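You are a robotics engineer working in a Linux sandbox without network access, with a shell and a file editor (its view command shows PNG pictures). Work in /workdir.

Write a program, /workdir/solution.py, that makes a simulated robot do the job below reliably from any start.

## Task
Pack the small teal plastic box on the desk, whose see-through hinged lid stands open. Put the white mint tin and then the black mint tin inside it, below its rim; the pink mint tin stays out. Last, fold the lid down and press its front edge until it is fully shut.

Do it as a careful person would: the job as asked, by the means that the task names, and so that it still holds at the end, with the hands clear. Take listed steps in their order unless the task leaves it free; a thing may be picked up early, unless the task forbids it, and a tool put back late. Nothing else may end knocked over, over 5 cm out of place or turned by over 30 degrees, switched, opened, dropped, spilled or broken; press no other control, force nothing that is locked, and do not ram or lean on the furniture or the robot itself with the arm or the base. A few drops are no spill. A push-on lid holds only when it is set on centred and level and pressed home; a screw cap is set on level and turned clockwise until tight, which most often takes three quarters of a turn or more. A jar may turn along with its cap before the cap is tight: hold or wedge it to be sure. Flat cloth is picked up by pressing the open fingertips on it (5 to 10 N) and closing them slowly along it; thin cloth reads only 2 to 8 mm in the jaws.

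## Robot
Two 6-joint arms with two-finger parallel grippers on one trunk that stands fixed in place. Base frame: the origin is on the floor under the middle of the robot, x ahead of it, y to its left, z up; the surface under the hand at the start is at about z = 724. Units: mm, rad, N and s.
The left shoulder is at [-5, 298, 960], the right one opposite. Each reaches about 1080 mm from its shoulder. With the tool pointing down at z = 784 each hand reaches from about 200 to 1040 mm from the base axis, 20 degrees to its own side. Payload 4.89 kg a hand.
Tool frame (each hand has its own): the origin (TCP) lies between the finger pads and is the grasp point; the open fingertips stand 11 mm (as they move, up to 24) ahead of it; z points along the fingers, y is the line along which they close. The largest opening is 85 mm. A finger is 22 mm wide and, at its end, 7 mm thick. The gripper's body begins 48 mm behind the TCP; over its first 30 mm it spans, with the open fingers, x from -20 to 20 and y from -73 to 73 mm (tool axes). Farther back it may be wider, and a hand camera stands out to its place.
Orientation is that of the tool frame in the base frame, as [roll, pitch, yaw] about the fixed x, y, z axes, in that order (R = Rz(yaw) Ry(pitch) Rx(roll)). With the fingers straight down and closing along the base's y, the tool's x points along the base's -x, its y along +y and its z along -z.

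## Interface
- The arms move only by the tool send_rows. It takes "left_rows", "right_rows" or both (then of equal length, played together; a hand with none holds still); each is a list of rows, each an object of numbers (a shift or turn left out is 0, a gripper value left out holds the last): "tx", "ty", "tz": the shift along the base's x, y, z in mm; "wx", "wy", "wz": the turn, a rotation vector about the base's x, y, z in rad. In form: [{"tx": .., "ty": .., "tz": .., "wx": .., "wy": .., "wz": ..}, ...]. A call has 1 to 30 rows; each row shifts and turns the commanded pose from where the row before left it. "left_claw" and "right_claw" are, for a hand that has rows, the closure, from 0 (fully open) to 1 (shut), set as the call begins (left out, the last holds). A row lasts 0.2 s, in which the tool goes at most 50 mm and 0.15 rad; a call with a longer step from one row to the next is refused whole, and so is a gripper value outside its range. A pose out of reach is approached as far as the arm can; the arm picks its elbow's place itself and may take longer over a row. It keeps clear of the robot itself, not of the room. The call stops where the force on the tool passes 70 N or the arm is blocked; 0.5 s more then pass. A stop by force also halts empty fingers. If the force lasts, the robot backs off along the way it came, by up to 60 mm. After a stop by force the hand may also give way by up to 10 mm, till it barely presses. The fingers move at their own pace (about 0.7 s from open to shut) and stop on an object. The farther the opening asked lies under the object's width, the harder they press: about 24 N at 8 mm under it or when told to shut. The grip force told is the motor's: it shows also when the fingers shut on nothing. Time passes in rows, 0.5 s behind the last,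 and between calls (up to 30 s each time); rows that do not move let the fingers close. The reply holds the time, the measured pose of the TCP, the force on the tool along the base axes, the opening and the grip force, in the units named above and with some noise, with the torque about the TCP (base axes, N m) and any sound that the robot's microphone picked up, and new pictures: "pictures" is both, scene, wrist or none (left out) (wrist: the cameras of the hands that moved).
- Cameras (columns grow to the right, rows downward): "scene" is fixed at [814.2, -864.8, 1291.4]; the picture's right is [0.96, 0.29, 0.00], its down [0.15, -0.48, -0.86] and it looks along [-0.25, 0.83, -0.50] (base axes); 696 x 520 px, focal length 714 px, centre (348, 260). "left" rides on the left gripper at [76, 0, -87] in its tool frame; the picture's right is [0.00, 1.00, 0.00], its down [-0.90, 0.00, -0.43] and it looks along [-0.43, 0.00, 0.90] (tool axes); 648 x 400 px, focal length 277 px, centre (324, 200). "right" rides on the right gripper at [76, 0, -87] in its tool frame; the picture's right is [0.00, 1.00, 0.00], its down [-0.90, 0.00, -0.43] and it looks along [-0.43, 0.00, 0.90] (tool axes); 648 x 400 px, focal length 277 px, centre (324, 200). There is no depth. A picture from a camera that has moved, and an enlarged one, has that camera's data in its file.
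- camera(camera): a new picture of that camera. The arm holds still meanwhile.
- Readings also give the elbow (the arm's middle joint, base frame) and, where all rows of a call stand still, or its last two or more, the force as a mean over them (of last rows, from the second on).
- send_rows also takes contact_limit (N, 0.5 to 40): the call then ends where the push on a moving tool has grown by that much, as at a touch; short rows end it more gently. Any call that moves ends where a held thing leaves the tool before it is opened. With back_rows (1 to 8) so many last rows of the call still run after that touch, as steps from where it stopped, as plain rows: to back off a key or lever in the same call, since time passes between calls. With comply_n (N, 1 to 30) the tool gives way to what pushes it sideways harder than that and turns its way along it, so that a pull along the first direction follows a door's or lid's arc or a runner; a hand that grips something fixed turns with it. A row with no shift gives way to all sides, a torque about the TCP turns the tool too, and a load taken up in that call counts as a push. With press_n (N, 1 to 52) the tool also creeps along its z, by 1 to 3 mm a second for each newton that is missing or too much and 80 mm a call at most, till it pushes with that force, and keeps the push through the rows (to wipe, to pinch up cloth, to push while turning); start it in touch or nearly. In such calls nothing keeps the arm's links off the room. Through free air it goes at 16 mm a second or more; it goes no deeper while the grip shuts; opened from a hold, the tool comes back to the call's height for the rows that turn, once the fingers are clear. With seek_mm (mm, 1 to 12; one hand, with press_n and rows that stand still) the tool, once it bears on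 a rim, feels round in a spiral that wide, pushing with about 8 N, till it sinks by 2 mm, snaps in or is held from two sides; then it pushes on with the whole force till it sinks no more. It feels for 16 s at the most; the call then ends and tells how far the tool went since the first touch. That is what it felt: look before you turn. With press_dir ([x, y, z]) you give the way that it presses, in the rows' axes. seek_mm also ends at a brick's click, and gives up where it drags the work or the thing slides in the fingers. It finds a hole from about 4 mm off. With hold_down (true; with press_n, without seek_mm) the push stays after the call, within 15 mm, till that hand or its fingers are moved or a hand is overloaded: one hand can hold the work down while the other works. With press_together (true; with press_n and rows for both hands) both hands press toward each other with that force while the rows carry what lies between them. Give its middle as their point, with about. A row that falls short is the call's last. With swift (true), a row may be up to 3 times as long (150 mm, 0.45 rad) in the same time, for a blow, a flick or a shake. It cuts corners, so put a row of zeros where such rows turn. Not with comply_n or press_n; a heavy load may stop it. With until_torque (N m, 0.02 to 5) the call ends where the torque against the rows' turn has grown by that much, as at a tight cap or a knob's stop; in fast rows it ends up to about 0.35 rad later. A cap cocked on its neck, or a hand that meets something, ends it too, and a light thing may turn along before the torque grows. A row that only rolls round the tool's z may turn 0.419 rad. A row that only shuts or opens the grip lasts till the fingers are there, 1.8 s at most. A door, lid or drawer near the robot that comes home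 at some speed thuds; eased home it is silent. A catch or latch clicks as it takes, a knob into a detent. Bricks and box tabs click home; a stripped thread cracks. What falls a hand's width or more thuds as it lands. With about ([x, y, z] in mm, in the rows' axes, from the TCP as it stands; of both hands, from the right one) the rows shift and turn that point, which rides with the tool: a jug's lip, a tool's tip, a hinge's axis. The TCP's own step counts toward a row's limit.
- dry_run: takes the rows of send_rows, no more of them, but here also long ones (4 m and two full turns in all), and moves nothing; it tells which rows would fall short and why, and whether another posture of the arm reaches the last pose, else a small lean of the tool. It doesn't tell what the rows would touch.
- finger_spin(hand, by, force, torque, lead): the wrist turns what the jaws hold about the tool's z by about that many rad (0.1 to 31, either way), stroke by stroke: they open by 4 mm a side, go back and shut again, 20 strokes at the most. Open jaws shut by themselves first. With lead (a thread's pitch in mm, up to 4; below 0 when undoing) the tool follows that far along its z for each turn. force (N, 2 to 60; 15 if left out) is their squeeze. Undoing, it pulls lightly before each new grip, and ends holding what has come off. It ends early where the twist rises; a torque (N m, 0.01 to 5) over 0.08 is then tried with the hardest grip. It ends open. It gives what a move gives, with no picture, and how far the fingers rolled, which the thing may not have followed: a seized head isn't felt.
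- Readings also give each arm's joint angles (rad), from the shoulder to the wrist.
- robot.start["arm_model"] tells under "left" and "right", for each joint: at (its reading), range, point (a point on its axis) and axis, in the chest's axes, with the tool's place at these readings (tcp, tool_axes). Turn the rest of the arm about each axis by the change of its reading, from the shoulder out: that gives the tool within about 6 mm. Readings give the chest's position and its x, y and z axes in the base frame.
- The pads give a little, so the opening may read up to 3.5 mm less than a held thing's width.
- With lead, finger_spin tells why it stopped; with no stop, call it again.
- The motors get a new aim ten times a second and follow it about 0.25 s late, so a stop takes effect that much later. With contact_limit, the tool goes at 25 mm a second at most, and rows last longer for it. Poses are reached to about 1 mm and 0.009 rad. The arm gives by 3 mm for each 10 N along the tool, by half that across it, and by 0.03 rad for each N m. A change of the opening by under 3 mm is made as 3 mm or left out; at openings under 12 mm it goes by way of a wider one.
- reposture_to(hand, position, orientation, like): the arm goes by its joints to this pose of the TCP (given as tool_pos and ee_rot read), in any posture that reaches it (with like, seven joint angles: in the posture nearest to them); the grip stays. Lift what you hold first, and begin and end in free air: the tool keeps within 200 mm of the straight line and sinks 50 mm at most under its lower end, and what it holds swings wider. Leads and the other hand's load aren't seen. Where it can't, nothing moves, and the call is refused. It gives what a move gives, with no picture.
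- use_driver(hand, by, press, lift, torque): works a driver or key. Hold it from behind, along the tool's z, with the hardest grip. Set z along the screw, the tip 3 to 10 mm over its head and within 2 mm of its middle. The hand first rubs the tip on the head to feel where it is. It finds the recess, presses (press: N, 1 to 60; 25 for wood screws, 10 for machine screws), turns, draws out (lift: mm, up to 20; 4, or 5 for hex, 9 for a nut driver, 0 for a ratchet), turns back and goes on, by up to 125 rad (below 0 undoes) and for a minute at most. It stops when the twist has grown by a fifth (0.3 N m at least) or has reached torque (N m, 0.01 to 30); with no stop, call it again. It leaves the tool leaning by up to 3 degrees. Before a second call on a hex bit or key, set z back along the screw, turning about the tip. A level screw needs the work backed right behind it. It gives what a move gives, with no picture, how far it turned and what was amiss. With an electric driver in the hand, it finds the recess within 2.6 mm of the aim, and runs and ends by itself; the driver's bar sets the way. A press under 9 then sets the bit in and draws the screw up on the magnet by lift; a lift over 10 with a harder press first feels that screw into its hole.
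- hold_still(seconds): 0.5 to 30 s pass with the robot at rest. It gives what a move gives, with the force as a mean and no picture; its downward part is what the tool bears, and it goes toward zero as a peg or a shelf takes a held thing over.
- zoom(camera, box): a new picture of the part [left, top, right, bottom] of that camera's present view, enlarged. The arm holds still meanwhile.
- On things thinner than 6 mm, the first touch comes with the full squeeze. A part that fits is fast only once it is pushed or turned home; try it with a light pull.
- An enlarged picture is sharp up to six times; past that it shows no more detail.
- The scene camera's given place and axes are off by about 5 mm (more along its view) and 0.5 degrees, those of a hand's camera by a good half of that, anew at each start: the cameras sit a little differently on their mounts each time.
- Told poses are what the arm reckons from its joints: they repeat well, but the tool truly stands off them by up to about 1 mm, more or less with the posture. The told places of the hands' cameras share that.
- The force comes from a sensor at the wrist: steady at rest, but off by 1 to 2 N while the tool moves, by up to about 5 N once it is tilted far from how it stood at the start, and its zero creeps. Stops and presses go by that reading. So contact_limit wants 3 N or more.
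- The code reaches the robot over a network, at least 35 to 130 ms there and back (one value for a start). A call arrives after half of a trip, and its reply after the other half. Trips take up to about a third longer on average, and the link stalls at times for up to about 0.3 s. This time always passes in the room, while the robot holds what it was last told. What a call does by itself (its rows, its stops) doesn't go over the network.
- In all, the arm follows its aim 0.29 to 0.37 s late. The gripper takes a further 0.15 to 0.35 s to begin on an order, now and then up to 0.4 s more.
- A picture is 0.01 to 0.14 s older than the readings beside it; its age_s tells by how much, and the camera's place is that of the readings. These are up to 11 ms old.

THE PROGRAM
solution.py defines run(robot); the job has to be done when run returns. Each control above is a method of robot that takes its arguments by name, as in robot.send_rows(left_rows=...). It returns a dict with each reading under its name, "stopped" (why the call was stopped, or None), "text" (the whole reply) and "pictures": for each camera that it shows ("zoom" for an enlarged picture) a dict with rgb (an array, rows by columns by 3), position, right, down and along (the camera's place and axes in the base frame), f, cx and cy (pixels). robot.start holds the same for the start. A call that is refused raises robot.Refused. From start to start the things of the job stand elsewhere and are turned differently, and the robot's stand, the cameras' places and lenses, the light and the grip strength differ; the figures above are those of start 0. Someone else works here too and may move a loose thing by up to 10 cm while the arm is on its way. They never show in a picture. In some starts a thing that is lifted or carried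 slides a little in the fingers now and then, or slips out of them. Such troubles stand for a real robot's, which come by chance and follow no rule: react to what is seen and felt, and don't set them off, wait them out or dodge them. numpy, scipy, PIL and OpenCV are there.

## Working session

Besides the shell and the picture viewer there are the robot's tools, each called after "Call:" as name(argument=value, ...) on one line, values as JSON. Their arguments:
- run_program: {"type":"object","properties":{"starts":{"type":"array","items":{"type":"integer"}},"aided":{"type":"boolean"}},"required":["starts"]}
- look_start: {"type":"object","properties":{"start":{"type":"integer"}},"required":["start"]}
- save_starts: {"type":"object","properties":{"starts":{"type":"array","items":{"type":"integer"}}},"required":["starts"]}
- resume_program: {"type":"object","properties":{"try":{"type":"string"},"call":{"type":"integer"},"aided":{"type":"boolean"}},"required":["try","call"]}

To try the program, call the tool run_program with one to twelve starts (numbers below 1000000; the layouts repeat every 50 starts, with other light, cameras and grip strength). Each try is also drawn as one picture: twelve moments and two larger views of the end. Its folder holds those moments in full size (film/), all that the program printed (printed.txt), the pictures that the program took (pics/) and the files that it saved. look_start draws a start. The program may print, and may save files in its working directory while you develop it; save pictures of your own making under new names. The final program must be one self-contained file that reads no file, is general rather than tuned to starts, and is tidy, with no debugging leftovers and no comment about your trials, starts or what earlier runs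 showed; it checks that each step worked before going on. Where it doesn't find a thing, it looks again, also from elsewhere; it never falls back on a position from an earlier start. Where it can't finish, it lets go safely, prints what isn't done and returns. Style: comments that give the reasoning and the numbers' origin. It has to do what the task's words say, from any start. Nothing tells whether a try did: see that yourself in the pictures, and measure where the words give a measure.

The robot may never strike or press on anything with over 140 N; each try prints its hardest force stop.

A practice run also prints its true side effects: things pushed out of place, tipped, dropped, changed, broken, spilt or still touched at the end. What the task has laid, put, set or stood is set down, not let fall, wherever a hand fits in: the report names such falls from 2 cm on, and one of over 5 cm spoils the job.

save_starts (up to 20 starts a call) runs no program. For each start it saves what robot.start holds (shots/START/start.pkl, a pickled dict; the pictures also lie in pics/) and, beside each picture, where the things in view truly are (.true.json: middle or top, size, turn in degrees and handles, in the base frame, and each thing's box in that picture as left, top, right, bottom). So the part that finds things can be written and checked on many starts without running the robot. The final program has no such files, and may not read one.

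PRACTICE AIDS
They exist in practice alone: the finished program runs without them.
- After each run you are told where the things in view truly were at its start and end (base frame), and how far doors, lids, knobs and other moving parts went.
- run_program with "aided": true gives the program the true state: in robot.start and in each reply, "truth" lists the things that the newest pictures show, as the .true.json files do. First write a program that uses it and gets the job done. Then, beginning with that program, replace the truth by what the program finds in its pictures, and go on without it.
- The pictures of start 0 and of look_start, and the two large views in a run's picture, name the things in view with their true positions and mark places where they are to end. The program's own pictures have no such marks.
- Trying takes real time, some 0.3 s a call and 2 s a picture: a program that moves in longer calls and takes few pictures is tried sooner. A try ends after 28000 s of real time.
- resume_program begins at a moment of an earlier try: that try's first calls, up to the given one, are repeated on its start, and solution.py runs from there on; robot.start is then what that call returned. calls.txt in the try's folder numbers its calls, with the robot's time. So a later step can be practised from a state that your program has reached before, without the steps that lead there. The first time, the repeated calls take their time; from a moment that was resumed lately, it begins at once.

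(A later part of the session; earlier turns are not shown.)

```bash
cd /workdir && cat src/e_job.py
```

```text
# ---------------------------------------------------------------- the job

# Hand poses from which the pictures cover the desk, every part of it from several sides.
OUTLOOKS = np.array([(720, -330, np.pi / 2), (680, -330, np.pi), (720, -230, -np.pi / 2),
                     (720, 40, -np.pi / 2), (680, 80, np.pi), (720, -20, np.pi / 2)])
FORWARD = 4.0                   # the tins go this far in front of the box's middle, away from the lid


class Grip(NamedTuple):
    """A way to take a tin: the hand's heading from the tin's, how far off its middle, how wide open."""
    hand: Hand
    turn: float
    ahead: float
    spare: float
    lean: float

    def half_size(self):
        """Of the tin, toward the camera and between the fingers."""
        return np.array([TIN_WIDE, TIN_LONG] if abs(np.sin(self.turn)) > 0.5 else [TIN_LONG, TIN_WIDE]) / 2

    def width(self):
        return 2 * self.half_size()[1]

    def hand_at(self, tins):
        heading = tins[..., 2] + self.turn
        return np.stack([tins[..., 0] + self.ahead * np.cos(heading), tins[..., 1] + self.ahead * np.sin(heading), heading], axis=-1)

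    def possible(self, tins, tops):
        """Whether the open hand gets down round tins at these poses, within its reach and its wrist's range."""
        poses = self.hand_at(tins)
        return (self.hand.reaches(poses, self.lean) & (abs(wrap(poses[..., 2] - self.hand.rest_heading(poses))) < 3.0)
                & (lowest(poses, hand_points(self.width() + self.spare, self.lean), tops) < GRIP_Z))


class Job:
    def __init__(self, robot):
        self.robot = robot
        self.right, self.left = Hand(robot, "right"), Hand(robot, "left")
        self.right.other, self.left.other = self.left, self.right
        self.mounts = dict.fromkeys(CAMERAS, np.zeros(6))
        self.sightings = []
        self.tins = {}          # colour -> pose, of those that lie on the desk
        self.packed = []
        self.box = self.clutter = self.room = self.unknown = None
        self.mirrored = 0       # how much teal the fixed camera sees mirrored in the lid
        self.tumbled = False    # the tin in work lies upside down
        self.lost = True        # the next round has to begin with a survey
        self.doubt = None       # where the tin was last let go of or missed
        self.blocked = []       # hand poses at which the hand met something unseen

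    # ---- knowing where things are

    def picture(self, camera):
        return View(self.robot.camera(camera=camera), camera, self.mounts[camera])

    def look_from(self, pose):
        """A picture from the open right hand at this pose, or as near to it as the arm reaches."""
        hand = self.right
        inward = np.append(hand.shoulder - pose[:2], 0) / 100
        hand.travel(next(pose + k * inward for k in range(100) if hand.reaches(pose + k * inward)), opening=85)
        return self.picture("right")

    def over_box(self, pose):
        """Whether a tin's middle lies within the box's walls."""
        return self.box is not None and np.all(abs(offset(self.box, pose)) < [BOX_WIDE / 2, BOX_LONG / 2])

    def note_tins(self, views, without=None):
        """Take in the tins that these pictures show on the desk; returns their colours."""
        found = sorted(((match, view, colour, view.pixels(placed(pose, MARKS))) for view in views
                        for colour, (match, pose) in find_tins(view).items()
                        if colour != without and not self.over_box(pose)),
                       key=lambda sighting: sighting[0])
        self.sightings += [sighting[1:] for sighting in found]
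        self.mounts = calibrate(self.sightings)
        for view in views:
            view.set_mount(self.mounts[view.camera])
        for _, view, colour, pixels in found:   # the clearest sighting comes last and stays
            self.tins[colour] = marked_pose(view, pixels)
        return {sighting[2] for sighting in found}

    def survey(self):
        """Look over the whole desk, and find the tins, the box, its lid and what stands in the way. Returns the views."""
        first = self.clutter is None
        views = [View(self.robot.start, camera, self.mounts[camera]) for camera in CAMERAS if first]
        views += [self.look_from(pose) for pose in OUTLOOKS]
        self.tins = {}
        self.note_tins(views)
        box = fit_box(views[-len(OUTLOOKS):], self.box)
        if box is None:
            raise Trouble("the teal box isn't seen")
        # From 190 beyond a long wall, the camera sees the inside through the lid if that stands on
        # its side. It also looks into the gap between the box and whatever stands there.
        sides = [shifted(box, turn=turn) for turn in (0, np.pi)]
        views += [self.look_from(shifted(side, 114)) for side in sides]
        close = views[-len(OUTLOOKS) - 2:]
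        self.box = box if self.packed else max(sides, key=lambda side: lid_evidence(close, side))
        self.lid_votes = [round(lid_evidence(close, side)) for side in sides]
        self.follow_box([self.look_from(shifted(self.box, -35))])   # the camera is then over the front wall
        self.mirrored = self.stray_teal()
        if first:
            self.map_desk(views)
        self.lost = False
        return close

    def map_desk(self, views):
        """Map the bare desk, the tall things, and the rest that isn't box or tin, such as the mouse."""
        things = np.array([self.box, *self.tins.values()])
        self.room = find_room(views[len(CAMERAS):], things)
        self.clutter = find_clutter(views, self.room)
        halo = [105] + [70] * len(self.tins)   # how far round their middles the desk doesn't look bare
        self.unknown = ((self.room == 0) & (GRID[..., 0] > front_edge(self.room) + 25)
                        & np.all(np.linalg.norm(GRID[:, :, None] - things[:, :2], axis=-1) > halo, axis=-1))

    def follow_box(self, views):
        """Bring the box's pose up to date: it is light and may have been pushed or moved."""
        box = fit_box(views, self.box)
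        if box is None:
            self.lost = True
            raise Trouble("the box isn't seen where it stood")
        self.box = box

    def stray_teal(self):
        """How many outline pixels the fixed camera shows over 8 (11 mm) outside the box's silhouette."""
        view = self.picture("scene")
        gaps = outside_box(view, teal_outline(view), self.box)
        return np.sum((gaps > 8) & (gaps < 80))

    def check_box(self):
        """The hand's camera can't see the box from a tin. The arm may hide teal from the fixed one, but not add any."""
        stray = self.stray_teal()
        self.check_info = stray, self.mirrored
        if stray > self.mirrored + 25:
            self.lost = True
            raise Trouble("the box has been moved")

    def tops(self, margin, without=None):
        """A map of how high things stand, each widened by margin."""
        tops = np.where(self.clutter, TALL, 0).astype(np.float32)
        lid = lid_points(LID_OPEN, np.arange(0, LID_LONG + 1)[:, None], np.arange(-BOX_LONG / 2, BOX_LONG / 2 + 1))
        walls = [outline(BOX_WIDE / 2 - inset, BOX_LONG / 2 - inset, RIM, step=1) for inset in range(0, 32, 2)]
        things = [placed(self.box, np.concatenate([lid.reshape(-1, 3), *walls]))]
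        things += [placed(pose, outline(TIN_LONG / 2, TIN_WIDE / 2, DESK + TIN_HIGH, step=1))
                   for colour, pose in self.tins.items() if colour != without]
        x, y, z = np.concatenate(things).T
        np.maximum.at(tops, cells(x, y), z)
        return cv2.dilate(tops, cv2.getStructuringElement(cv2.MORPH_ELLIPSE, (2 * round(margin / CELL) + 1,) * 2))

    def examine(self, colour):
        """Look at the doubtful place from four sides. Returns whether the tin lies flat in the box.

        One that lies flat on the desk is noted; one that leans on something is nudged flat.
        """
        x, y = self.doubt[:2]
        views = [self.look_from(np.array([x + 70 * ahead, y - 26 * side, side * np.pi / 2]))   # cameras at 70, 50 from it
                 for ahead, side in ((1, 1), (-1, 1), (-1, -1), (1, -1))]
        if np.hypot(*offset(self.box, self.doubt)) < 130:
            self.follow_box(views)
        # The print of a tin that stands on its edge, or lies far off, only shows in the survey's pictures.
        lie = (find_in_space(views, colour) or find_in_space(views, colour, upside_down=True)
               or find_in_space(self.survey(), colour))
        self.tins.pop(colour, None)
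        if lie is None:
            if self.feels_packed():
                return True
            self.doubt = self.box
            raise Trouble(f"the {colour} tin isn't seen")
        self.examine_info = lie.middle.round(1).tolist(), offset(self.box, lie.middle).round().tolist(), round(np.degrees(np.arccos(lie.normal[2]))), find_in_space.info
        inside, self.tumbled = self.over_box(lie.middle), lie.upside_down
        level = DESK + TIN_HIGH / 2 + inside * (BOX_WALL + TIN_HIGH * len(self.packed))
        # An end on another tin makes 12 degrees and 7 mm. The print gives the tilt to 7 degrees, an outline to 12.
        flat = lie.normal[2] > np.cos(np.radians(16 if self.tumbled else 9)) and lie.middle[2] < level + 4.5
        self.note_tins(views, without=None if flat else colour)
        if not flat:
            self.nudge(colour, lie)
        elif not inside:
            self.doubt = None
            self.tins.setdefault(colour, at_height(lie.middle, lie.heading))
        return flat and inside

    def feels_packed(self):
        """Whether the fingertips find one more tin in the box; the black underside can't be seen in its dark inside."""
        hand = self.right
        level = DESK + BOX_WALL + TIN_HIGH * (len(self.packed) + 1) + 24   # the shut tips reach 24 below the TCP
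        hand.travel(shifted(self.box, FORWARD), RIM + 55, LEAN, opening=0)
        return abs(hand.touch(level - 9) - level) < 4.5

    # ---- handling a tin

    def packing_grips(self):
        return [Grip(self.right, turn, 0.0, spare, LEAN) for spare in (11, 6) for turn in (np.pi / 2, -np.pi / 2)]

    def choose(self, grips, colour):
        """Of the grips that keep farthest off other things, the first; None if none is possible."""
        tin = self.tins[colour]
        grips = [grip for grip in grips if not any(np.hypot(*(grip.hand_at(tin) - pose)[:2]) < 15
                                                   and abs(wrap(grip.hand_at(tin)[2] - pose[2])) < 0.3 for pose in self.blocked)]
        for margin in (14, 8, 4):
            tops = self.tops(margin, colour)
            for grip in grips:
                if grip.possible(tin, tops):
                    return grip
        return None

    def pick(self, colour, grip):
        hand = grip.hand

        def confirm(tolerance):
            """Someone may move the tin while the hand is on its way. Without its print, only the grip tells."""
            if self.tumbled:
                return
            before = self.tins.pop(colour)
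            if colour not in self.note_tins([self.picture(hand.side)]):
                raise Trouble(f"the {colour} tin is no longer where it lay")
            if np.linalg.norm([*(self.tins[colour] - before)[:2], 40 * wrap(self.tins[colour][2] - before[2])]) > tolerance:
                raise Trouble(f"the {colour} tin lies elsewhere than thought")

        hand.travel(grip.hand_at(self.tins[colour]), DESK + 100, grip.lean, opening=grip.width() + grip.spare)
        confirm(7.0)
        pose = hand.unwound(grip.hand_at(self.tins[colour]))
        hand.go((*pose, DESK + 80, grip.lean))
        # The deeper the grip, the surer; so the tips feel for the desk. They reach out as they shut,
        # from 12 at an opening of 83 by about 1 for each 4 mm.
        tips = 12 + (83 - hand.width()) / 3.6
        touched = hand.touch(DESK + tips - 5)
        if touched > DESK + tips + 7:
            self.blocked.append(pose)
            raise Trouble(f"the hand met something on its way down to the {colour} tin")
        hand.go(hand.above(touched + grip.spare / 3.6 + 2))
        self.check_box()
        confirm(4.0)
        hand.set_opening(grip.width() - 12)   # the full squeeze, and an empty grip reads clearly less
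        hand.hang = hand.state()[3] - DESK
        del self.tins[colour]
        if abs(hand.width() - grip.width()) > 4:
            raise Trouble(f"the grip on the {colour} tin reads {hand.width():.0f} mm")

    def carry(self, grip, goal):
        """Take the held tin to a hand pose, 25 over the desk and 11 over whatever it crosses.

        A tin that slips should not fall far, nor miss the desk: the way round a thing is preferred
        to the way over it, and the way over the desk to the one past its front edge.
        """
        hand = grip.hand
        tin = outline(*grip.half_size(), -hand.hang, step=6) - [grip.ahead, 0, 0]
        points = np.vstack([hand_points(grip.width(), grip.lean), tin])
        tight, wide = (np.maximum(self.tops(margin), self.unknown * (DESK + 45)) for margin in (4, 18))   # a mouse is 40 high
        low, edge, near = DESK + hand.hang + 25, front_edge(self.room), self.tops(30)

        def need(poses, tops=tight):
            return np.maximum(lowest(poses, points, tops) + 11, low)

        def toll(poses):
            return (1 + ((need(poses) - low) / 14) ** 2 + ((need(poses, wide) - low) / 14) ** 2
                    + 2 * (lowest(poses, tin, near) > DESK) + np.maximum(edge + 35 - poses[..., 0], 0)
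                    + 1e4 * ~(hand.reaches(poses, grip.lean) & hand.turns_to(poses)))

        route = with_heights(cheapest_route(hand.aim[:3], hand.unwound(goal), toll), need)
        hand.go(np.column_stack([route, np.full(len(route), grip.lean)]), step=32)
        if not hand.holds(grip.width()):
            raise Trouble("the tin slipped out of the fingers")

    def slide_in_grip(self, view, hand, colour):
        """How far the held tin lies toward the camera from the TCP, and how far its lowest edge hangs below."""
        x, y, heading, z, _ = hand.state()

        def top_at(values, turn, points=TOP):
            ahead, down, tilt = values
            held = Rotation.from_euler("ZY", [0, tilt]).apply(placed((0, 0, turn), points).reshape(-1, 3)).reshape(points.shape)
            return placed((x, y, heading), held + [ahead, 0, z - hand.hang + TIN_HIGH - down])

        guesses = [(ahead, down, 0) for ahead in (0, -5, 5, -10, 10) for down in (0, 5, 10)]
        fits = [fit_print([view], {colour: PRINTS[colour]}, lambda v: top_at(v, turn), guesses, np.array([1, 1, 0.05])) for turn in (np.pi / 2, -np.pi / 2)]
        (ahead, down, tilt), (match,), _ = max(fits, key=lambda fit: fit[1][0])
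        self.slide_info = (round(ahead, 1), round(down, 1), round(np.degrees(tilt), 1), round(match, 2))
        return (ahead, hand.hang + down + TIN_WIDE / 2 * abs(np.sin(tilt))) if match > 0.65 else (0.0, hand.hang)

    def put_in_box(self, grip, colour):
        hand = grip.hand
        floor = DESK + BOX_WALL + TIN_HIGH * len(self.packed)
        goal = shifted(self.box, FORWARD)
        for _ in range(4):
            self.carry(grip, goal)
            view = self.picture(hand.side)
            self.follow_box([view])
            ahead, hang = self.slide_in_grip(view, hand, colour)
            goal = hand.unwound(shifted(self.box, np.clip(FORWARD, -6 - ahead, 6 - ahead)))   # the tin has 9.5 to spare
            if apart(goal, hand.aim[:3]) > 12:
                continue
            over = (*goal, max(hand.aim[3], RIM + hang + 3), grip.lean)
            hand.go(over)
            # The tin can still slide by up to 12 on the way down; the rim would stop it at least 23 too high.
            if hand.touch(floor + hand.hang - 6) < floor + hang + 13 or not hand.holds(grip.width()):
                hand.set_opening(grip.width() + 4)   # the fingers then span 102 of the 104
                hand.go(hand.above(RIM + 30), step=10)
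                return
            hand.go(over, step=10)
        self.lost = True
        raise Trouble("the tin doesn't go down into the box")

    def put_on_desk(self, grip, tin):
        hand = grip.hand
        self.carry(grip, grip.hand_at(tin))
        if not -6 < hand.touch(DESK + hand.hang - 9) - DESK - hand.hang < 16 and hand.holds(grip.width()):
            raise Trouble("the tin doesn't come to rest at the desk's height")
        hand.set_opening(grip.width() + grip.spare)
        hand.rise()

    def free_place(self, colour, grip):
        """A pose near by where this grip can set the tin down and the right hand can take it for the box."""
        spots = GRID[::8, ::8][self.room[::8, ::8] > 48]   # a tin's corners lie 43 from its middle
        tins = np.array([(*spot, turn) for spot in spots for turn in np.radians(np.arange(0, 360, 30))]).reshape(-1, 3)
        tins = tins[self.right.reaches(tins, spare=30)]
        for margin in (30, 18):
            tops = self.tops(margin, colour)
            good = grip.possible(tins, tops) & np.any([g.possible(tins, tops) for g in self.packing_grips()], axis=0)
            if good.any():
                way = tins[good] - self.tins[colour]
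                return tins[good][np.argmin(np.hypot(way[:, 0], way[:, 1]) + 40 * abs(wrap(way[:, 2])))]
        raise Trouble(f"there is no free place to set the {colour} tin down for a new grip")

    def plan(self, colour):
        """The grip for a tin, and the place for a new grip if it can't go straight into the box (else None)."""
        tin, goal = self.tins[colour], self.right.unwound(self.box)
        grips = sorted(self.packing_grips(), key=lambda g: (-g.spare, abs(self.right.unwound(g.hand_at(tin)) - goal)[2]))
        if grip := self.choose(grips, colour):
            return grip, None
        # Behind the lid, the hand has to lean away from it or take the tin by its long sides, off the middle.
        grips = [Grip(hand, turn * np.pi / 2, ahead, spare, np.radians(lean))
                 for ahead, lean in ((0, 0), (0, 15), (8, 15), (8, 25)) for spare in (11, 6)
                 for hand in (self.right, self.left) for turn in range(4)]
        if grip := self.choose(grips, colour):
            return grip, self.free_place(colour, grip)
        return None, None

    def nudge(self, colour, lie):
        """Press the shut fingertips on a tin and drag it: over the box to its middle, else to where there is room."""
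        if self.over_box(lie.middle):
            ahead, left = offset(self.box, lie.middle)
            way = -1.25 * np.array([ahead, left, 0])
            start = np.array([max(ahead, FORWARD), left, 0])   # farther back the hand would meet the lid
            start, goal = placed(self.box, [start, np.maximum(start + way, [-2, -30, 0])])
            hand, heading, lean = self.right, self.box[2], LEAN
        else:
            tops = self.tops(4, colour)
            free = ndimage.distance_transform_edt((tops == 0) & ~self.unknown & (GRID[..., 0] > front_edge(self.room)))

            def worth(way):
                """The room along a way; a tin on its edge only topples across its faces."""
                return sum(free[cells(*(lie.middle + far * way)[:2])] for far in (30, 60, 80)) * (0.3 + abs(way @ lie.normal))

            way = max(map(toward, HEADINGS), key=worth)
            start, goal = lie.middle, lie.middle + 60 * way
            line = np.linspace(start, goal, 5)
            hand = self.right if self.right.reaches(line).all() else self.left

            def clash(stance):
                """How far the hand would have to stay over the tin to clear the rest; on a tie, upright is better."""
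                poses = at_height(line + 24 * np.sin(stance[1]) * toward(stance[0]), stance[0])
                height = max(lowest(poses, hand_points(0, stance[1]), tops).max(), DESK + TIN_HIGH)
                return height + stance[1] + abs(wrap(stance[0] - np.pi)) / 10 + 1000 * (not hand.reaches(poses, stance[1]).all())

            heading, lean = min(product(HEADINGS, np.radians([0, 15, 30])), key=clash)
        start, goal = (hand.unwound(at_height(place + 24 * np.sin(lean) * toward(heading), heading)) for place in (start, goal))
        self.nudge_info = start.round(1).tolist(), goal.round(1).tolist(), round(np.degrees(lean))
        self.doubt = goal
        hand.travel(start, lie.middle[2] + 72, lean, opening=0)
        hand.touch(DESK + TIN_HIGH + 18)
        hand.drag(goal)
        hand.move(hand.above(RIM + 45), step=15)

    def bring(self, colour):
        """Take the tin from the desk into the box or, if it can't be taken for that, to a better place."""
        tin = self.tins[colour]
        grip, place = self.plan(colour)
        if grip is None:
            self.nudge(colour, Lie(at_height(tin, DESK + TIN_HIGH / 2), tin[2], UP))
            return
        try:
            self.pick(colour, grip)
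            if place is None:
                self.put_in_box(grip, colour)
            else:
                self.put_on_desk(grip, place)
        except (Trouble, self.robot.Refused):
            self.let_go(grip, tin)
            raise
        finally:
            self.doubt = self.tins.get(colour, grip.hand.aim)

    def let_go(self, grip, origin):
        """After a trouble: set down what is still held, where it came from if possible."""
        hand = grip.hand
        if hand.holds(grip.width()) and hand.aim[3] > DESK + hand.hang + 10:
            with suppress(Trouble):
                self.put_on_desk(grip, origin)
        if hand.holds(grip.width()):
            hand.touch(DESK + hand.hang - 6)
            hand.set_opening(hand.width() + 5)
        hand.rise()

    def pack(self, colour):
        """Each round starts from what is seen, since a tin may have been moved or have slipped."""
        self.doubt, self.tumbled = None, False
        for _ in range(16):
            try:
                if self.lost:
                    self.survey()
                if self.doubt is None and colour not in self.tins:
                    self.doubt = self.box   # nothing else can hide it or tip it over
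                if self.doubt is not None and self.examine(colour):
                    self.packed.append(colour)
                    return
                if self.doubt is None:
                    self.bring(colour)
            except (Trouble, self.robot.Refused) as trouble:
                print(f"Trying again: {trouble}")
        raise Trouble(f"the {colour} tin could not be put into the box")

    # ---- the lid

    def lid_arc(self):
        """States that take the shut fingers from behind the lid to just over its front edge.

        The tips' leading edge goes round the hinge at 72, so it ends over the front wall, where
        pressing can't tip the box. It starts behind the lid's stop at 110 degrees.
        """
        hand = self.right
        free = CELL * (ndimage.distance_transform_edt(~self.clutter) - ndimage.distance_transform_edt(self.clutter))
        points = hand_points(0, 0.0)
        options = []
        for start, across, turn in product((122, 110), (0, -20, 20, -38, 38), np.radians([0, 30, -30, 60, -60, 90, -90, 135, -135, 180])):
            edge = placed(self.box, lid_points(np.radians(np.linspace(start, 10, 15)), 72, across, face=LID_THICK / 2))
            back = 11 * abs(np.cos(turn)) + 7 * abs(np.sin(turn))   # the shut tips are 22 x 14, 24 below the TCP
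            heading = hand.unwound(shifted(self.box, turn=turn))[2]
            arc = np.array([(x, y, heading, z + 24, 0) for x, y, z in edge - back * toward(self.box[2])])
            swept = np.concatenate([placed(state, points + state[3] * UP) for state in [*arc, arc[-1] - [0, 0, 0, 14, 0]]])
            if np.all(hand.reaches(arc[:, :3], spare=0) & hand.turns_to(arc)):
                options.append((min(free[cells(*swept[swept[:, 2] < TALL, :2].T)].min(), 16), arc))
        self.arc_info = max(o[0] for o in options), max(range(len(options)), key=lambda k: options[k][0])
        if not options:
            raise Trouble("the lid is out of reach")
        return max(options, key=lambda option: option[0])[1]   # the first that passes 16 clear of the clutter

    def press_lid(self):
        hand = self.right
        shut_z = RIM + LID_THICK + 24   # the TCP with the tips on the shut lid
        arc = self.lid_arc()
        hand.travel(arc[0, :3], arc[0, 3] + 35, opening=0)
        hand.go(arc, step=12, contact_limit=10.0)
        resting = hand.touch(shut_z - 5)
        clicked = "click" in hand.reply["text"]
        if resting > shut_z + 8:   # on its catch alone it stands 3 open
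            raise Trouble("the lid rests on something")
        for force in (15, 26, 38, 52):   # no harder than the catch needs
            hand.send([{}] * 6, press_n=force)
            clicked |= "click" in hand.reply["text"]
            if clicked:
                break
        hand.move(hand.above(shut_z + 20), step=10)   # the arm first springs back, so this ends short
        after = hand.touch(shut_z - 5)
        self.lid_info = (resting, after, clicked, force)
        if abs(after - shut_z) > 2.5 or not (clicked or after < resting - 1.5):
            raise Trouble("the lid doesn't stay shut")

    def shut_lid(self):
        hand = self.right
        for _ in range(3):
            try:
                self.press_lid()
                return
            except (Trouble, self.robot.Refused) as trouble:
                print(f"Trying again: {trouble}")
            finally:
                hand.move(hand.above(TRAVEL_Z))
            with suppress(Trouble):   # a lid that is down hides most of the teal
                self.follow_box([self.look_from(shifted(self.box, -35))])
        raise Trouble("the lid could not be shut")


def run(robot):
    job = Job(robot)
    try:
        for colour in ("white", "black"):
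            job.pack(colour)
        job.shut_lid()
        print("Done: both tins are in the box and its lid is shut.")
    except (Trouble, robot.Refused) as trouble:
        print(f"Not done: {trouble}. In the box: {', '.join(job.packed) or 'no tin'}. The lid isn't shut.")
        job.right.move(job.right.above(TRAVEL_Z))
    return job
```

```bash
cd /workdir && cat src/c_box.py src/d_hand.py dev_tail.py dev_drop.py lg.py; ls; ls tries 2>/dev/null | tail -20
```

```text
SHELL = np.concatenate([outline(BOX_WIDE / 2, BOX_LONG / 2, z, step=200) for z in (DESK, RIM)])


def tealness(view):
    """The green that is over and above a mix of grey and the desk's colour, as a share of the brightness.

    It is 0.3 to 0.5 on the box and about 0 on the desk, on the blue bottle and through the lid.
    Taking off the median removes the camera's cast.
    """
    red, green, blue = cv2.split(cv2.GaussianBlur(view.rgb, (0, 0), 1.0))
    excess = (green - 0.43 * red - 0.57 * blue) / ((red + green + blue) / 3 + 10)
    return excess - np.median(excess)


def teal_outline(view):
    """Pixels round the largest teal patch on the desk. The shaded foot of a wall is only faintly teal."""
    teal = tealness(view)
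    teal = ndimage.binary_propagation(ndimage.binary_opening(teal > 0.2, iterations=3), mask=ndimage.binary_opening(teal > 0.085))
    contours = cv2.findContours(teal.astype(np.uint8), cv2.RETR_EXTERNAL, cv2.CHAIN_APPROX_NONE)[0]
    patches = [c[:, 0] for c in contours
               if cv2.contourArea(c) > 300 and within(view.on_level(c[:, 0].mean(axis=0), RIM), AREA)]
    return max(patches, key=cv2.contourArea, default=np.zeros((0, 2))).astype(float)


def outside_box(view, pixels, pose):
    """How far each outline pixel lies outside the box's silhouette; the blur draws it in by a pixel."""
    sides = ConvexHull(view.pixels(placed(pose, SHELL))).equations
    return (pixels @ sides[:, :2].T + sides[:, 2]).max(axis=1) + 1


def fit_box(views, guess=None):
    """The box's pose (without a guess, the heading may be half a turn off), or None if it isn't seen."""
    seen = [(view, pixels[::3]) for view in views if len(pixels := teal_outline(view))]
    if not seen:
        return None

    def gaps(pose):
        return np.concatenate([outside_box(view, pixels, pose) for view, pixels in seen])

    def fit(start, slack):
        def misfit(pose):
            # The lid, a tin or the hand often hide teal; more seldom the lid mirrors some outside the silhouette.
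            gap = gaps(pose)
            return gap / (1 + (gap / np.where(gap > 0, 8 * slack, slack)) ** 2) ** 0.45
        return least_squares(misfit, start, x_scale=[1, 1, 0.02], max_nfev=25)

    middle = np.median([view.on_level(pixels.mean(axis=0), RIM - BOX_HIGH / 2) for view, pixels in seen], axis=0)
    starts = [(*middle[:2], turn) for turn in np.radians([0, 45, 90, 135])] + ([] if guess is None else [guess])
    pose = fit(min((fit(start, 4.0) for start in starts), key=lambda f: f.cost).x, 1.5).x
    if guess is not None:
        pose[2] = guess[2] + wrap(2 * (pose[2] - guess[2])) / 2
    gap = gaps(pose)
    gap = gap[gap < 40]   # the rest is on other teal things in the room
    fit_box.info = (np.mean(abs(gap) < 2).round(2), np.sum(abs(gap) < 2), np.mean(gap > 4).round(2))
    return pose if np.sum(abs(gap) < 2) > max(30, 0.2 * len(gap)) and np.mean(gap > 4) < 0.3 else None


def lid_evidence(views, pose):
    """How much the pictures speak for a lid at the back of this pose: through it, the inside looks grey."""
    lid = placed(pose, lid_points(LID_OPEN, np.arange(12, LID_LONG - 5, 3)[:, None], np.arange(-48, 49, 3)))
    votes = 0.0
    for view in views:
        behind = offset(pose, view.on_level(view.pixels(lid), RIM))
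        inside = np.all(abs(behind) < [BOX_WIDE / 2 - 6, BOX_LONG / 2 - 6], axis=-1) & view.shows(lid)
        votes += np.sum(0.15 - np.clip(view.sample(tealness(view), lid)[inside], 0, 0.3))
    return votes


def find_clutter(views, room):
    """The GRID cells over which the cup, the bottle or the laptop stands.

    A point in the air, at the height of the hand's wide parts, is free as soon as one picture shows
    the desk's warm colour along the ray through it. Otherwise it is taken if no picture shows it,
    or if most show something dark or blue there; the mouse mat is pale grey.
    """
    levels = [at_height(GRID, DESK + height) for height in (100, 130)]
    bare = at_height(GRID[room > 10][None, ::9], DESK)
    seen, free, solid = np.zeros((3, len(levels), *GRID.shape[:2]), int)
    for view in views:
        if view.shows(bare).sum() < 50:
            continue
        rgb = cv2.GaussianBlur(view.rgb, (0, 0), 1.5) + 1
        rgb /= np.median(view.sample(rgb, bare)[view.shows(bare)], axis=0)   # as a share of the desk's colour
        bright, warm = rgb.mean(axis=-1), rgb[..., 0] / rgb[..., 2]
        desk = ndimage.binary_opening((bright > 0.6) & (warm > 0.93), iterations=2)
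        for k, level in enumerate(levels):
            shown = view.shows(level)
            seen[k] += shown
            free[k] += shown & (view.sample(desk.astype(np.float32), level) > 0.9)
            solid[k] += shown & (view.sample(((bright < 0.6) | (warm < 0.7)).astype(np.float32), level) > 0.1)
    tall = ((free == 0) & (solid >= seen / 2)).any(axis=0) & (GRID[..., 0] > front_edge(room))
    # Patches under 44 across are the box's lid or chance; pale trims leave notches in the true ones.
    tall = ndimage.binary_propagation(CELL * ndimage.distance_transform_edt(tall) > 22,
                                      mask=ndimage.binary_opening(tall, iterations=4))
    return ndimage.binary_closing(tall, iterations=12) | tall


def front_edge(room):
    """The x of the desk's front edge; the room ends 14 short of it."""
    return GRID[room > 0][:, 0].min(initial=AREA[1]) - 14


def find_room(views, places):
    """For each GRID cell, how far the bare desk extends round it; 0 where it isn't bare desk.

    The desk is the smooth patch that lies among the things' places. Its edge, and the edges of what
    lies on it, change the brightness by 15 % and more within 4 mm; its grain by 5 %.
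    """
    level = at_height(GRID, DESK)
    steps = [cv2.morphologyEx(np.log(view.sample(view.blurred(view.on_level(view.middle, DESK), 1.0), level).sum(axis=-1) + 10),
                              cv2.MORPH_GRADIENT, np.ones((3, 3))) for view in views]
    step = np.ma.median(np.ma.array(steps, mask=[~view.shows(level, 4) for view in views]), axis=0).filled(1)
    room = CELL * ndimage.distance_transform_edt(step < 0.14)
    patches = ndimage.label(room > 12)[0]
    among = patches[within(GRID, np.column_stack([places.min(axis=0), places.max(axis=0)])[:2].ravel())]
    return room * (patches == 1 + np.argmax(np.bincount(among, minlength=2)[1:]))


# ---------------------------------------------------------------- moving

TRAVEL_Z = TALL + 45            # the fingertips, up to 24 below the TCP, pass over everything
LEAN = np.radians(6)            # toward the camera: in the box this keeps the hand's back off the lid
WRIST_RANGE = 3.04              # each way, 6 degrees short of a half turn
GRIP_Z = DESK + 19              # the TCP at a grip on a tin's ends: the tips reach 16.4 below it


def attitude(heading, lean):
    return Rotation.from_euler("ZYX", [heading, lean, np.pi])


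def apart(poses, others):
    """How far a hand moves between poses; its parts lie about 80 from its axis."""
    return np.linalg.norm((poses - others) * [1, 1, 80], axis=-1)


class Hand:
    """One arm, with its fingers down. A "state" is the TCP's (x, y, heading, z, lean)."""

    def __init__(self, robot, side):
        self.robot, self.side, self.reply = robot, side, robot.start
        self.shoulder = np.add(robot.start["chest position"], robot.start["arm_model"][side]["point"][0])[:2]
        self.aim = self.state()
        self.other, self.parked = None, False
        self.hang = 0.0         # how far below the TCP the bottom of the tin lay when it was gripped

    def rest_heading(self, poses):
        """The heading at which the wrist is in the middle of its range; it sits 130 beside the arm's plane."""
        x, y = np.moveaxis(poses[..., :2] - self.shoulder, -1, 0)
        return np.pi + np.arctan2(y, x) + np.sign(self.shoulder[1]) * np.arcsin(130 / np.maximum(np.hypot(x, y), 131))

    def unwound(self, pose):
        """The pose with its heading as the wrist gets there, or as near as it gets."""
        rest = self.rest_heading(pose)
        return np.array([*pose[:2], rest + np.clip(wrap(pose[2] - rest), -WRIST_RANGE, WRIST_RANGE)])

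    def reaches(self, poses, lean=0.0, spare=10):
        """With the fingers down the arm ends 890 from its first axis; the wrist is 245 behind the TCP."""
        wrist = poses[..., :2] + 245 * np.sin(lean) * np.stack([np.cos(poses[..., 2]), np.sin(poses[..., 2])], axis=-1)
        return np.linalg.norm(wrist - self.shoulder, axis=-1) < 890 - spare

    def turns_to(self, poses):
        """Whether these unwound headings lie within the wrist's range."""
        return abs(poses[..., 2] - self.rest_heading(poses)) < WRIST_RANGE + 0.005

    def measured_turn(self):
        return Rotation.from_euler("xyz", self.reply[self.side + "_ee_rot"])

    def state(self):
        x, y, z = self.reply[self.side + "_tool_pos"]
        heading, lean, _ = self.measured_turn().as_euler("ZYX")
        rest = self.rest_heading(np.array([x, y]))
        return np.array([x, y, rest + wrap(heading - rest), z, lean])

    def width(self):
        return self.reply[self.side + "_gripper_width"]

    def holds(self, width):
        """Whether a thing of this width is between the fingers; empty, they go to the 12 less that is asked."""
        return self.reply[self.side + "_grasp_force"] > 5 and self.width() > width - 8

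    def send(self, rows, opening=None, **options):
        if opening is not None:
            options[self.side + "_claw"] = float(np.clip(1 - opening / 85, 0, 1))
        self.reply = self.robot.send_rows(**{self.side + "_rows": rows}, **options)
        return self.reply["stopped"]

    def set_opening(self, opening):
        self.send([{}] * 3, opening)

    def move(self, states, step=40.0, **options):
        """Go through the states by at most step a row. Returns why the hand stopped early, or None."""
        # The hand settles up to 1 mm off its aim. Counting from halfway between aim and reading
        # neither piles that up nor overshoots by it.
        path = [(self.aim + self.state()) / 2]
        for goal in np.atleast_2d(states):
            way = goal - path[-1]
            count = max(np.linalg.norm(way[[0, 1, 3]]) / step, np.hypot(way[2], way[4]) / 0.13)
            path += list(np.linspace(path[-1], goal, int(count) + 2)[1:])
        turns = [attitude(state[2], state[4]) for state in path]
        turns[0] = Rotation.concatenate([turns[0], self.measured_turn()]).mean()
        rows = [dict(zip(("tx", "ty", "tz", "wx", "wy", "wz"), map(float, [*(b - a)[[0, 1, 3]], *(q * p.inv()).as_rotvec()])))
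                for a, b, p, q in zip(path, path[1:], turns, turns[1:])]
        for first in range(0, len(rows), 30):
            stopped = self.send(rows[first:first + 30], **options)
            self.aim = path[min(first + 30, len(rows))]
            if stopped or np.linalg.norm((self.aim - self.state()) * [1, 1, 100, 1, 100]) > 6:
                self.aim = self.state()
                return stopped or f"the {self.side} hand fell short of its aim"
        return None

    def go(self, states, step=40.0, **options):
        """A move through free air."""
        if stopped := self.move(states, step, **options):
            raise Trouble(stopped)

    def above(self, z):
        return np.array([*self.aim[:3], z, self.aim[4]])

    def rise(self, z=TRAVEL_Z):
        if self.aim[3] < z - 1 and self.move(self.above(z)):
            self.go(self.above(z) + [*(self.shoulder - self.aim[:2]) / 20, 0, 0, 0])   # stretched out, it has to draw in

    def travel(self, pose, z=TRAVEL_Z, lean=0.0, **options):
        """Take the empty hand to a pose: straight up, across over everything, straight down."""
        self.other.park()
        self.parked = False
        pose, level = self.unwound(pose), max(z, TRAVEL_Z)
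        self.rise()
        self.go([(*pose, level, lean)] + [(*pose, z, lean)] * int(z < level), **options)

    def touch(self, z):
        """Sink toward z until the hand meets something with 4 N; returns the height where it ends."""
        self.move(self.above(z), 4.0, contact_limit=4.0)
        return self.state()[3]

    def drag(self, goal):
        """Press down with 6 N and slide to a place, slowly: the press follows a sinking thing at about 6 mm a second."""
        x, y = map(float, (goal - self.aim[:3])[:2] / 25)
        self.send([{}] * 5 + [{"tx": x, "ty": y}] * 25, press_n=6.0, press_dir=[0, 0, -1])
        self.aim = self.state()

    def park(self):
        """Beside the trunk, where the other arm has the whole desk."""
        if not self.parked:
            self.rise()
            self.go((*self.unwound(np.array([self.shoulder[0] + 360, 1.07 * self.shoulder[1], np.pi])), TRAVEL_Z + 100, 0.0))
            self.parked = True


def hand_points(opening, lean):
    """Points round the undersides of a hand's parts: (toward the camera, to the left, above the TCP).

    The parts are the fingers, their links, the block at the back, the camera and the round body,
    as (back, front, half width, bottom, top) from the scene picture.
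    """
    parts = [(-11, 11, opening / 2 + 14, -17, 30), (-20, 20, 73, 30, 95), (-55, 0, 16, 82, 117),
             (0, 98, 14, 81, 135), (-36, 36, 36, 95, 160)]
    points = []
    for back, front, half, bottom, top in parts:
        # A leaning part also hangs over what lies under its upper front edge.
        under = outline((front - back) / 2, half, bottom, step=6) + [(front + back) / 2, 0, 0]
        face = np.stack(np.meshgrid(front, np.linspace(-half, half, 5), np.linspace(bottom, top, 3)[1:]), axis=-1)
        points.append(Rotation.from_euler("y", lean).apply(np.concatenate([under, face.reshape(-1, 3)])))
    return np.concatenate(points)


def cells(x, y):
    return tuple(np.clip(np.rint((v - GRID[0, 0, k]) / CELL).astype(int), 0, GRID.shape[k] - 1) for k, v in enumerate((x, y)))


def lowest(poses, points, tops):
    """For each pose, the lowest height of the TCP at which the hand's points stay over a map of tops."""
    x, y, heading = np.moveaxis(np.asarray(poses), -1, 0)[..., None]
    cos, sin = np.cos(heading), np.sin(heading)
    under = tops[cells(x + cos * points[:, 0] - sin * points[:, 1], y + sin * points[:, 0] + cos * points[:, 1])]
    return (under - points[:, 2]).max(axis=-1)


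def cheapest_route(start, goal, toll):
    """Poses from start to goal; toll(poses) is what a mm of the way costs there.

    The lattice lies along the goal's own axes, so that the narrow ways in past the lid are on it.
    """
    ahead, left = (15 * np.arange(min(v, 0) // 15 - 10, max(v, 0) // 15 + 11) for v in offset(goal, start))
    headings = goal[2] + 0.25 * np.arange(min(start[2] - goal[2], 0) // 0.25 - 6, max(start[2] - goal[2], 0) // 0.25 + 7)
    lattice = np.stack(np.meshgrid(ahead, left, headings, indexing="ij"), axis=-1)
    lattice[..., :2] = placed(goal, lattice)[..., :2]
    tolls, poses = np.ravel([toll(layer) for layer in lattice]), lattice.reshape(-1, 3)
    shape = lattice.shape[:3]
    near = np.argwhere(np.ones(shape))[:, None] + np.argwhere(np.ones((3, 3, 3))) - 1
    inside = np.all((near >= 0) & (near < shape), axis=-1)
    one, other = np.nonzero(inside)[0], np.ravel_multi_index(near[inside].T, shape)
    graph = coo_matrix(((apart(poses[one], poses[other]) + 0.01) * (tolls[one] + tolls[other]), (one, other)))
    nodes = [np.argmin(apart(poses, start))]
    before = dijkstra(graph, indices=np.argmin(apart(poses, goal)), return_predecessors=True)[1]
    while before[nodes[-1]] >= 0:
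        nodes.append(before[nodes[-1]])
    return np.vstack([start, poses[nodes[1:-1]], goal])


def with_heights(route, need):
    """States (x, y, heading, z) along a route, for a hand that has to stay over need(poses).

    It is high enough from a row before a thing to a row behind it, with ramps of 45 degrees.
    """
    run = np.append(0, np.cumsum(apart(route[1:], route[:-1]) + 1e-6))
    marks = np.linspace(0, run[-1], 5 * int(run[-1] / 22 + 1) + 1)   # a state at every fifth mark
    poses = np.column_stack([np.interp(marks, run, column) for column in route.T])
    needs = need(poses)
    needs[:5] = needs[5]   # where it starts the hand is free, even if the tin lies under the lid's overhang
    heights = (needs - np.maximum(abs(marks[:, None] - marks) - 22, 0)).max(axis=1)
    return np.vstack([np.column_stack([poses, heights])[::5], [*poses[-1], needs[-1]]])




# ======== development harness (not part of the final program)
import pickle as _pk, traceback as _tb, time as _time
_run = run
_log = open('log.txt', 'w')
def LOG(*a): print(*a, file=_log, flush=True)
class _Proxy:
    def __init__(s, r): s._r = r; s.start = r.start; s.Refused = r.Refused; s.rec = [('start', r.start)]; s.n = 0; s.truth = {}
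    def __getattr__(s, name):
        f = getattr(s._r, name)
        def g(**k):
            s.n += 1
            L = f(**k)
            if name == 'camera':
                s.rec.append((s.n, dict(pictures=L['pictures'], truth=L.get('truth'))))
                LOG(s.n, 'camera', [(t['name'][-3:], t['centre'], t.get('yaw'), t.get('tilt'), t.get('now')) for t in L.get('truth', []) if 'buttons' in t['name'] or 'mint' in t['name']])
            else:
                h = 'right' if 'right_rows' in k else 'left'
                LOG(s.n, h, len(k.get(h + '_rows', [])), {a: round(b, 2) for a, b in k.items() if 'rows' not in a and a != 'press_dir'}, 't', L['clock'], L[h + '_tool_pos'], L[h + '_ee_rot'], 'F', L[h + '_wrist_force'], 'w', L[h + '_gripper_width'], L[h + '_grasp_force'], 'j6', L[h + '_joint angles'][-1],
                    [l[:90] for l in L['text'].split('\n') if not l.startswith(('left', 'right_', 'right joints', 'chest', 'clock'))] or '')
            return L
        return g
def _trace(cls, name, show):
    f = getattr(cls, name)
    def g(self, *a, **k):
        try: r = f(self, *a, **k)
        except Trouble as t: LOG('  !!', name, t); raise
        try: LOG('  ==', name, show(self, r, *a))
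        except Exception as e: LOG('  ==', name, 'show failed', e)
        return r
    setattr(cls, name, g)
_p = lambda p: None if p is None else [round(float(p[0]), 1), round(float(p[1]), 1), round(float(np.degrees(wrap(p[2]))), 1)]
_trace(Job, 'survey', lambda s, r: ('box', _p(s.box), 'lid', s.lid_votes, fit_box.info, {c: (m[:3].round(1).tolist(), np.degrees(m[3:]).round(2).tolist()) for c, m in s.mounts.items()}))
_trace(Job, 'note_tins', lambda s, r, v: (r, {c: _p(p) for c, p in s.tins.items()}))
_trace(Job, 'follow_box', lambda s, r, v: (_p(s.box), [float(x) for x in fit_box.info]))
_trace(Job, 'choose', lambda s, r, g, c: (c, r and (r.hand.side, *np.round(r[1:], 2).tolist())))
_trace(Job, 'slide_in_grip', lambda s, r, *a: [float(x) for x in s.slide_info])
_trace(Job, 'examine', lambda s, r, c: (c, bool(r), s.tumbled, s.examine_info))
_trace(Job, 'feels_packed', lambda s, r: r)
_trace(Job, 'nudge', lambda s, r, *a: s.nudge_info)
_trace(Job, 'check_box', lambda s, r: s.check_info)
_trace(Job, 'free_place', lambda s, r, *a: _p(r))
_trace(Job, 'lid_arc', lambda s, r: s.arc_info)
_trace(Job, 'press_lid', lambda s, r: s.lid_info)
_init = Job.__init__
_jobs = []
def _i(self, r): _init(self, r); _jobs.append(self)
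Job.__init__ = _i
def run(robot):
    p = _Proxy(robot); t0 = _time.process_time()
    try: _run(p)
    except Exception: _tb.print_exc(); LOG(_tb.format_exc())
    j = _jobs[-1]
    LOG('cpu', _time.process_time() - t0)
    _pk.dump(dict(rec=p.rec, clutter=j.clutter, box=j.box, mounts=j.mounts), open('rec.pkl', 'wb'))


# ======== development only: let each tin fall once near the box's wall, to practise the recovery
_rng = None
_carry = Job.carry
_dropped = set()
def _c(self, grip, goal):
    global _rng
    if _rng is None: _rng = np.random.default_rng(int(abs(self.robot.start['pictures']['scene']['position'][0]) * 10))
    if len(self.packed) in _dropped or np.hypot(*offset(self.box, goal)) > 10: return _carry(self, grip, goal)
    _dropped.add(len(self.packed))
    hand = grip.hand; go = hand.go; d = _rng.uniform(12, 62)
    def cut(route, step):
        hand.go = go
        fine = np.concatenate([np.linspace(a, b, 20) for a, b in zip(route, route[1:])])
        far = np.hypot(*offset(self.box, fine).T); k = np.nonzero(far > d)[0][-1]
        go(np.vstack([route[:k // 20 + 1], fine[k]]), step=step)
        hand.set_opening(85); LOG('  ## dropped at', offset(self.box, fine[k]).round(), round(fine[k, 3]))
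    hand.go = cut
    _carry(self, grip, goal)
Job.carry = _c
import sys,re,ast
# lg.py dir from to : compact log
d,a,b=sys.argv[1],int(sys.argv[2]),int(sys.argv[3]); n=0
for l in open(f'runs/{d}/log.txt'):
    m=re.match(r'(\d+) ',l)
    if m: n=int(m[1])
    if not a<=n<=b: continue
    l=l.rstrip()
    if ' camera [' in l:
        T=ast.literal_eval(l[l.index('['):]); l=f'{n} cam '+' '.join(f"{t[0]}{[round(c) for c in t[1]]}{t[2] if t[2] is not None else t[4]}/{t[3]}" for t in T)
    l=re.sub(r"'stopped in row (\d+) \(\w+ hand\): the (force|held)[^']*'",r'STOP\1\2',l).replace('right','R').replace('contact_limit','cl').replace(', ',',').replace('np.float64','').replace("'",'')
    if 'note_tins' in l and len(sys.argv)<5: l=l[:l.index('}')+1] if '}' in l else l
    print(l[:200])
__pycache__
build.sh
data.py
dev_drop.py
dev_tail.py
ed.py
explib.py
geo.py
lay.py
lg.py
lib.py
mk.py
mont.py
pics
rect.py
runs
shots
solution.py
src
start0
t1.py
t10.py
t11.py
t12.py
t13.py
t14.py
t15.py
t16.py
t17.py
t18.py
t19.py
t2.py
t20.py
t21.py
t22.py
t23.py
t24.py
t25.py
t26.py
t27.py
t28.py
t29.py
t3.py
t4.py
t5.py
t6.py
t8.py
t9.py
tmp
```

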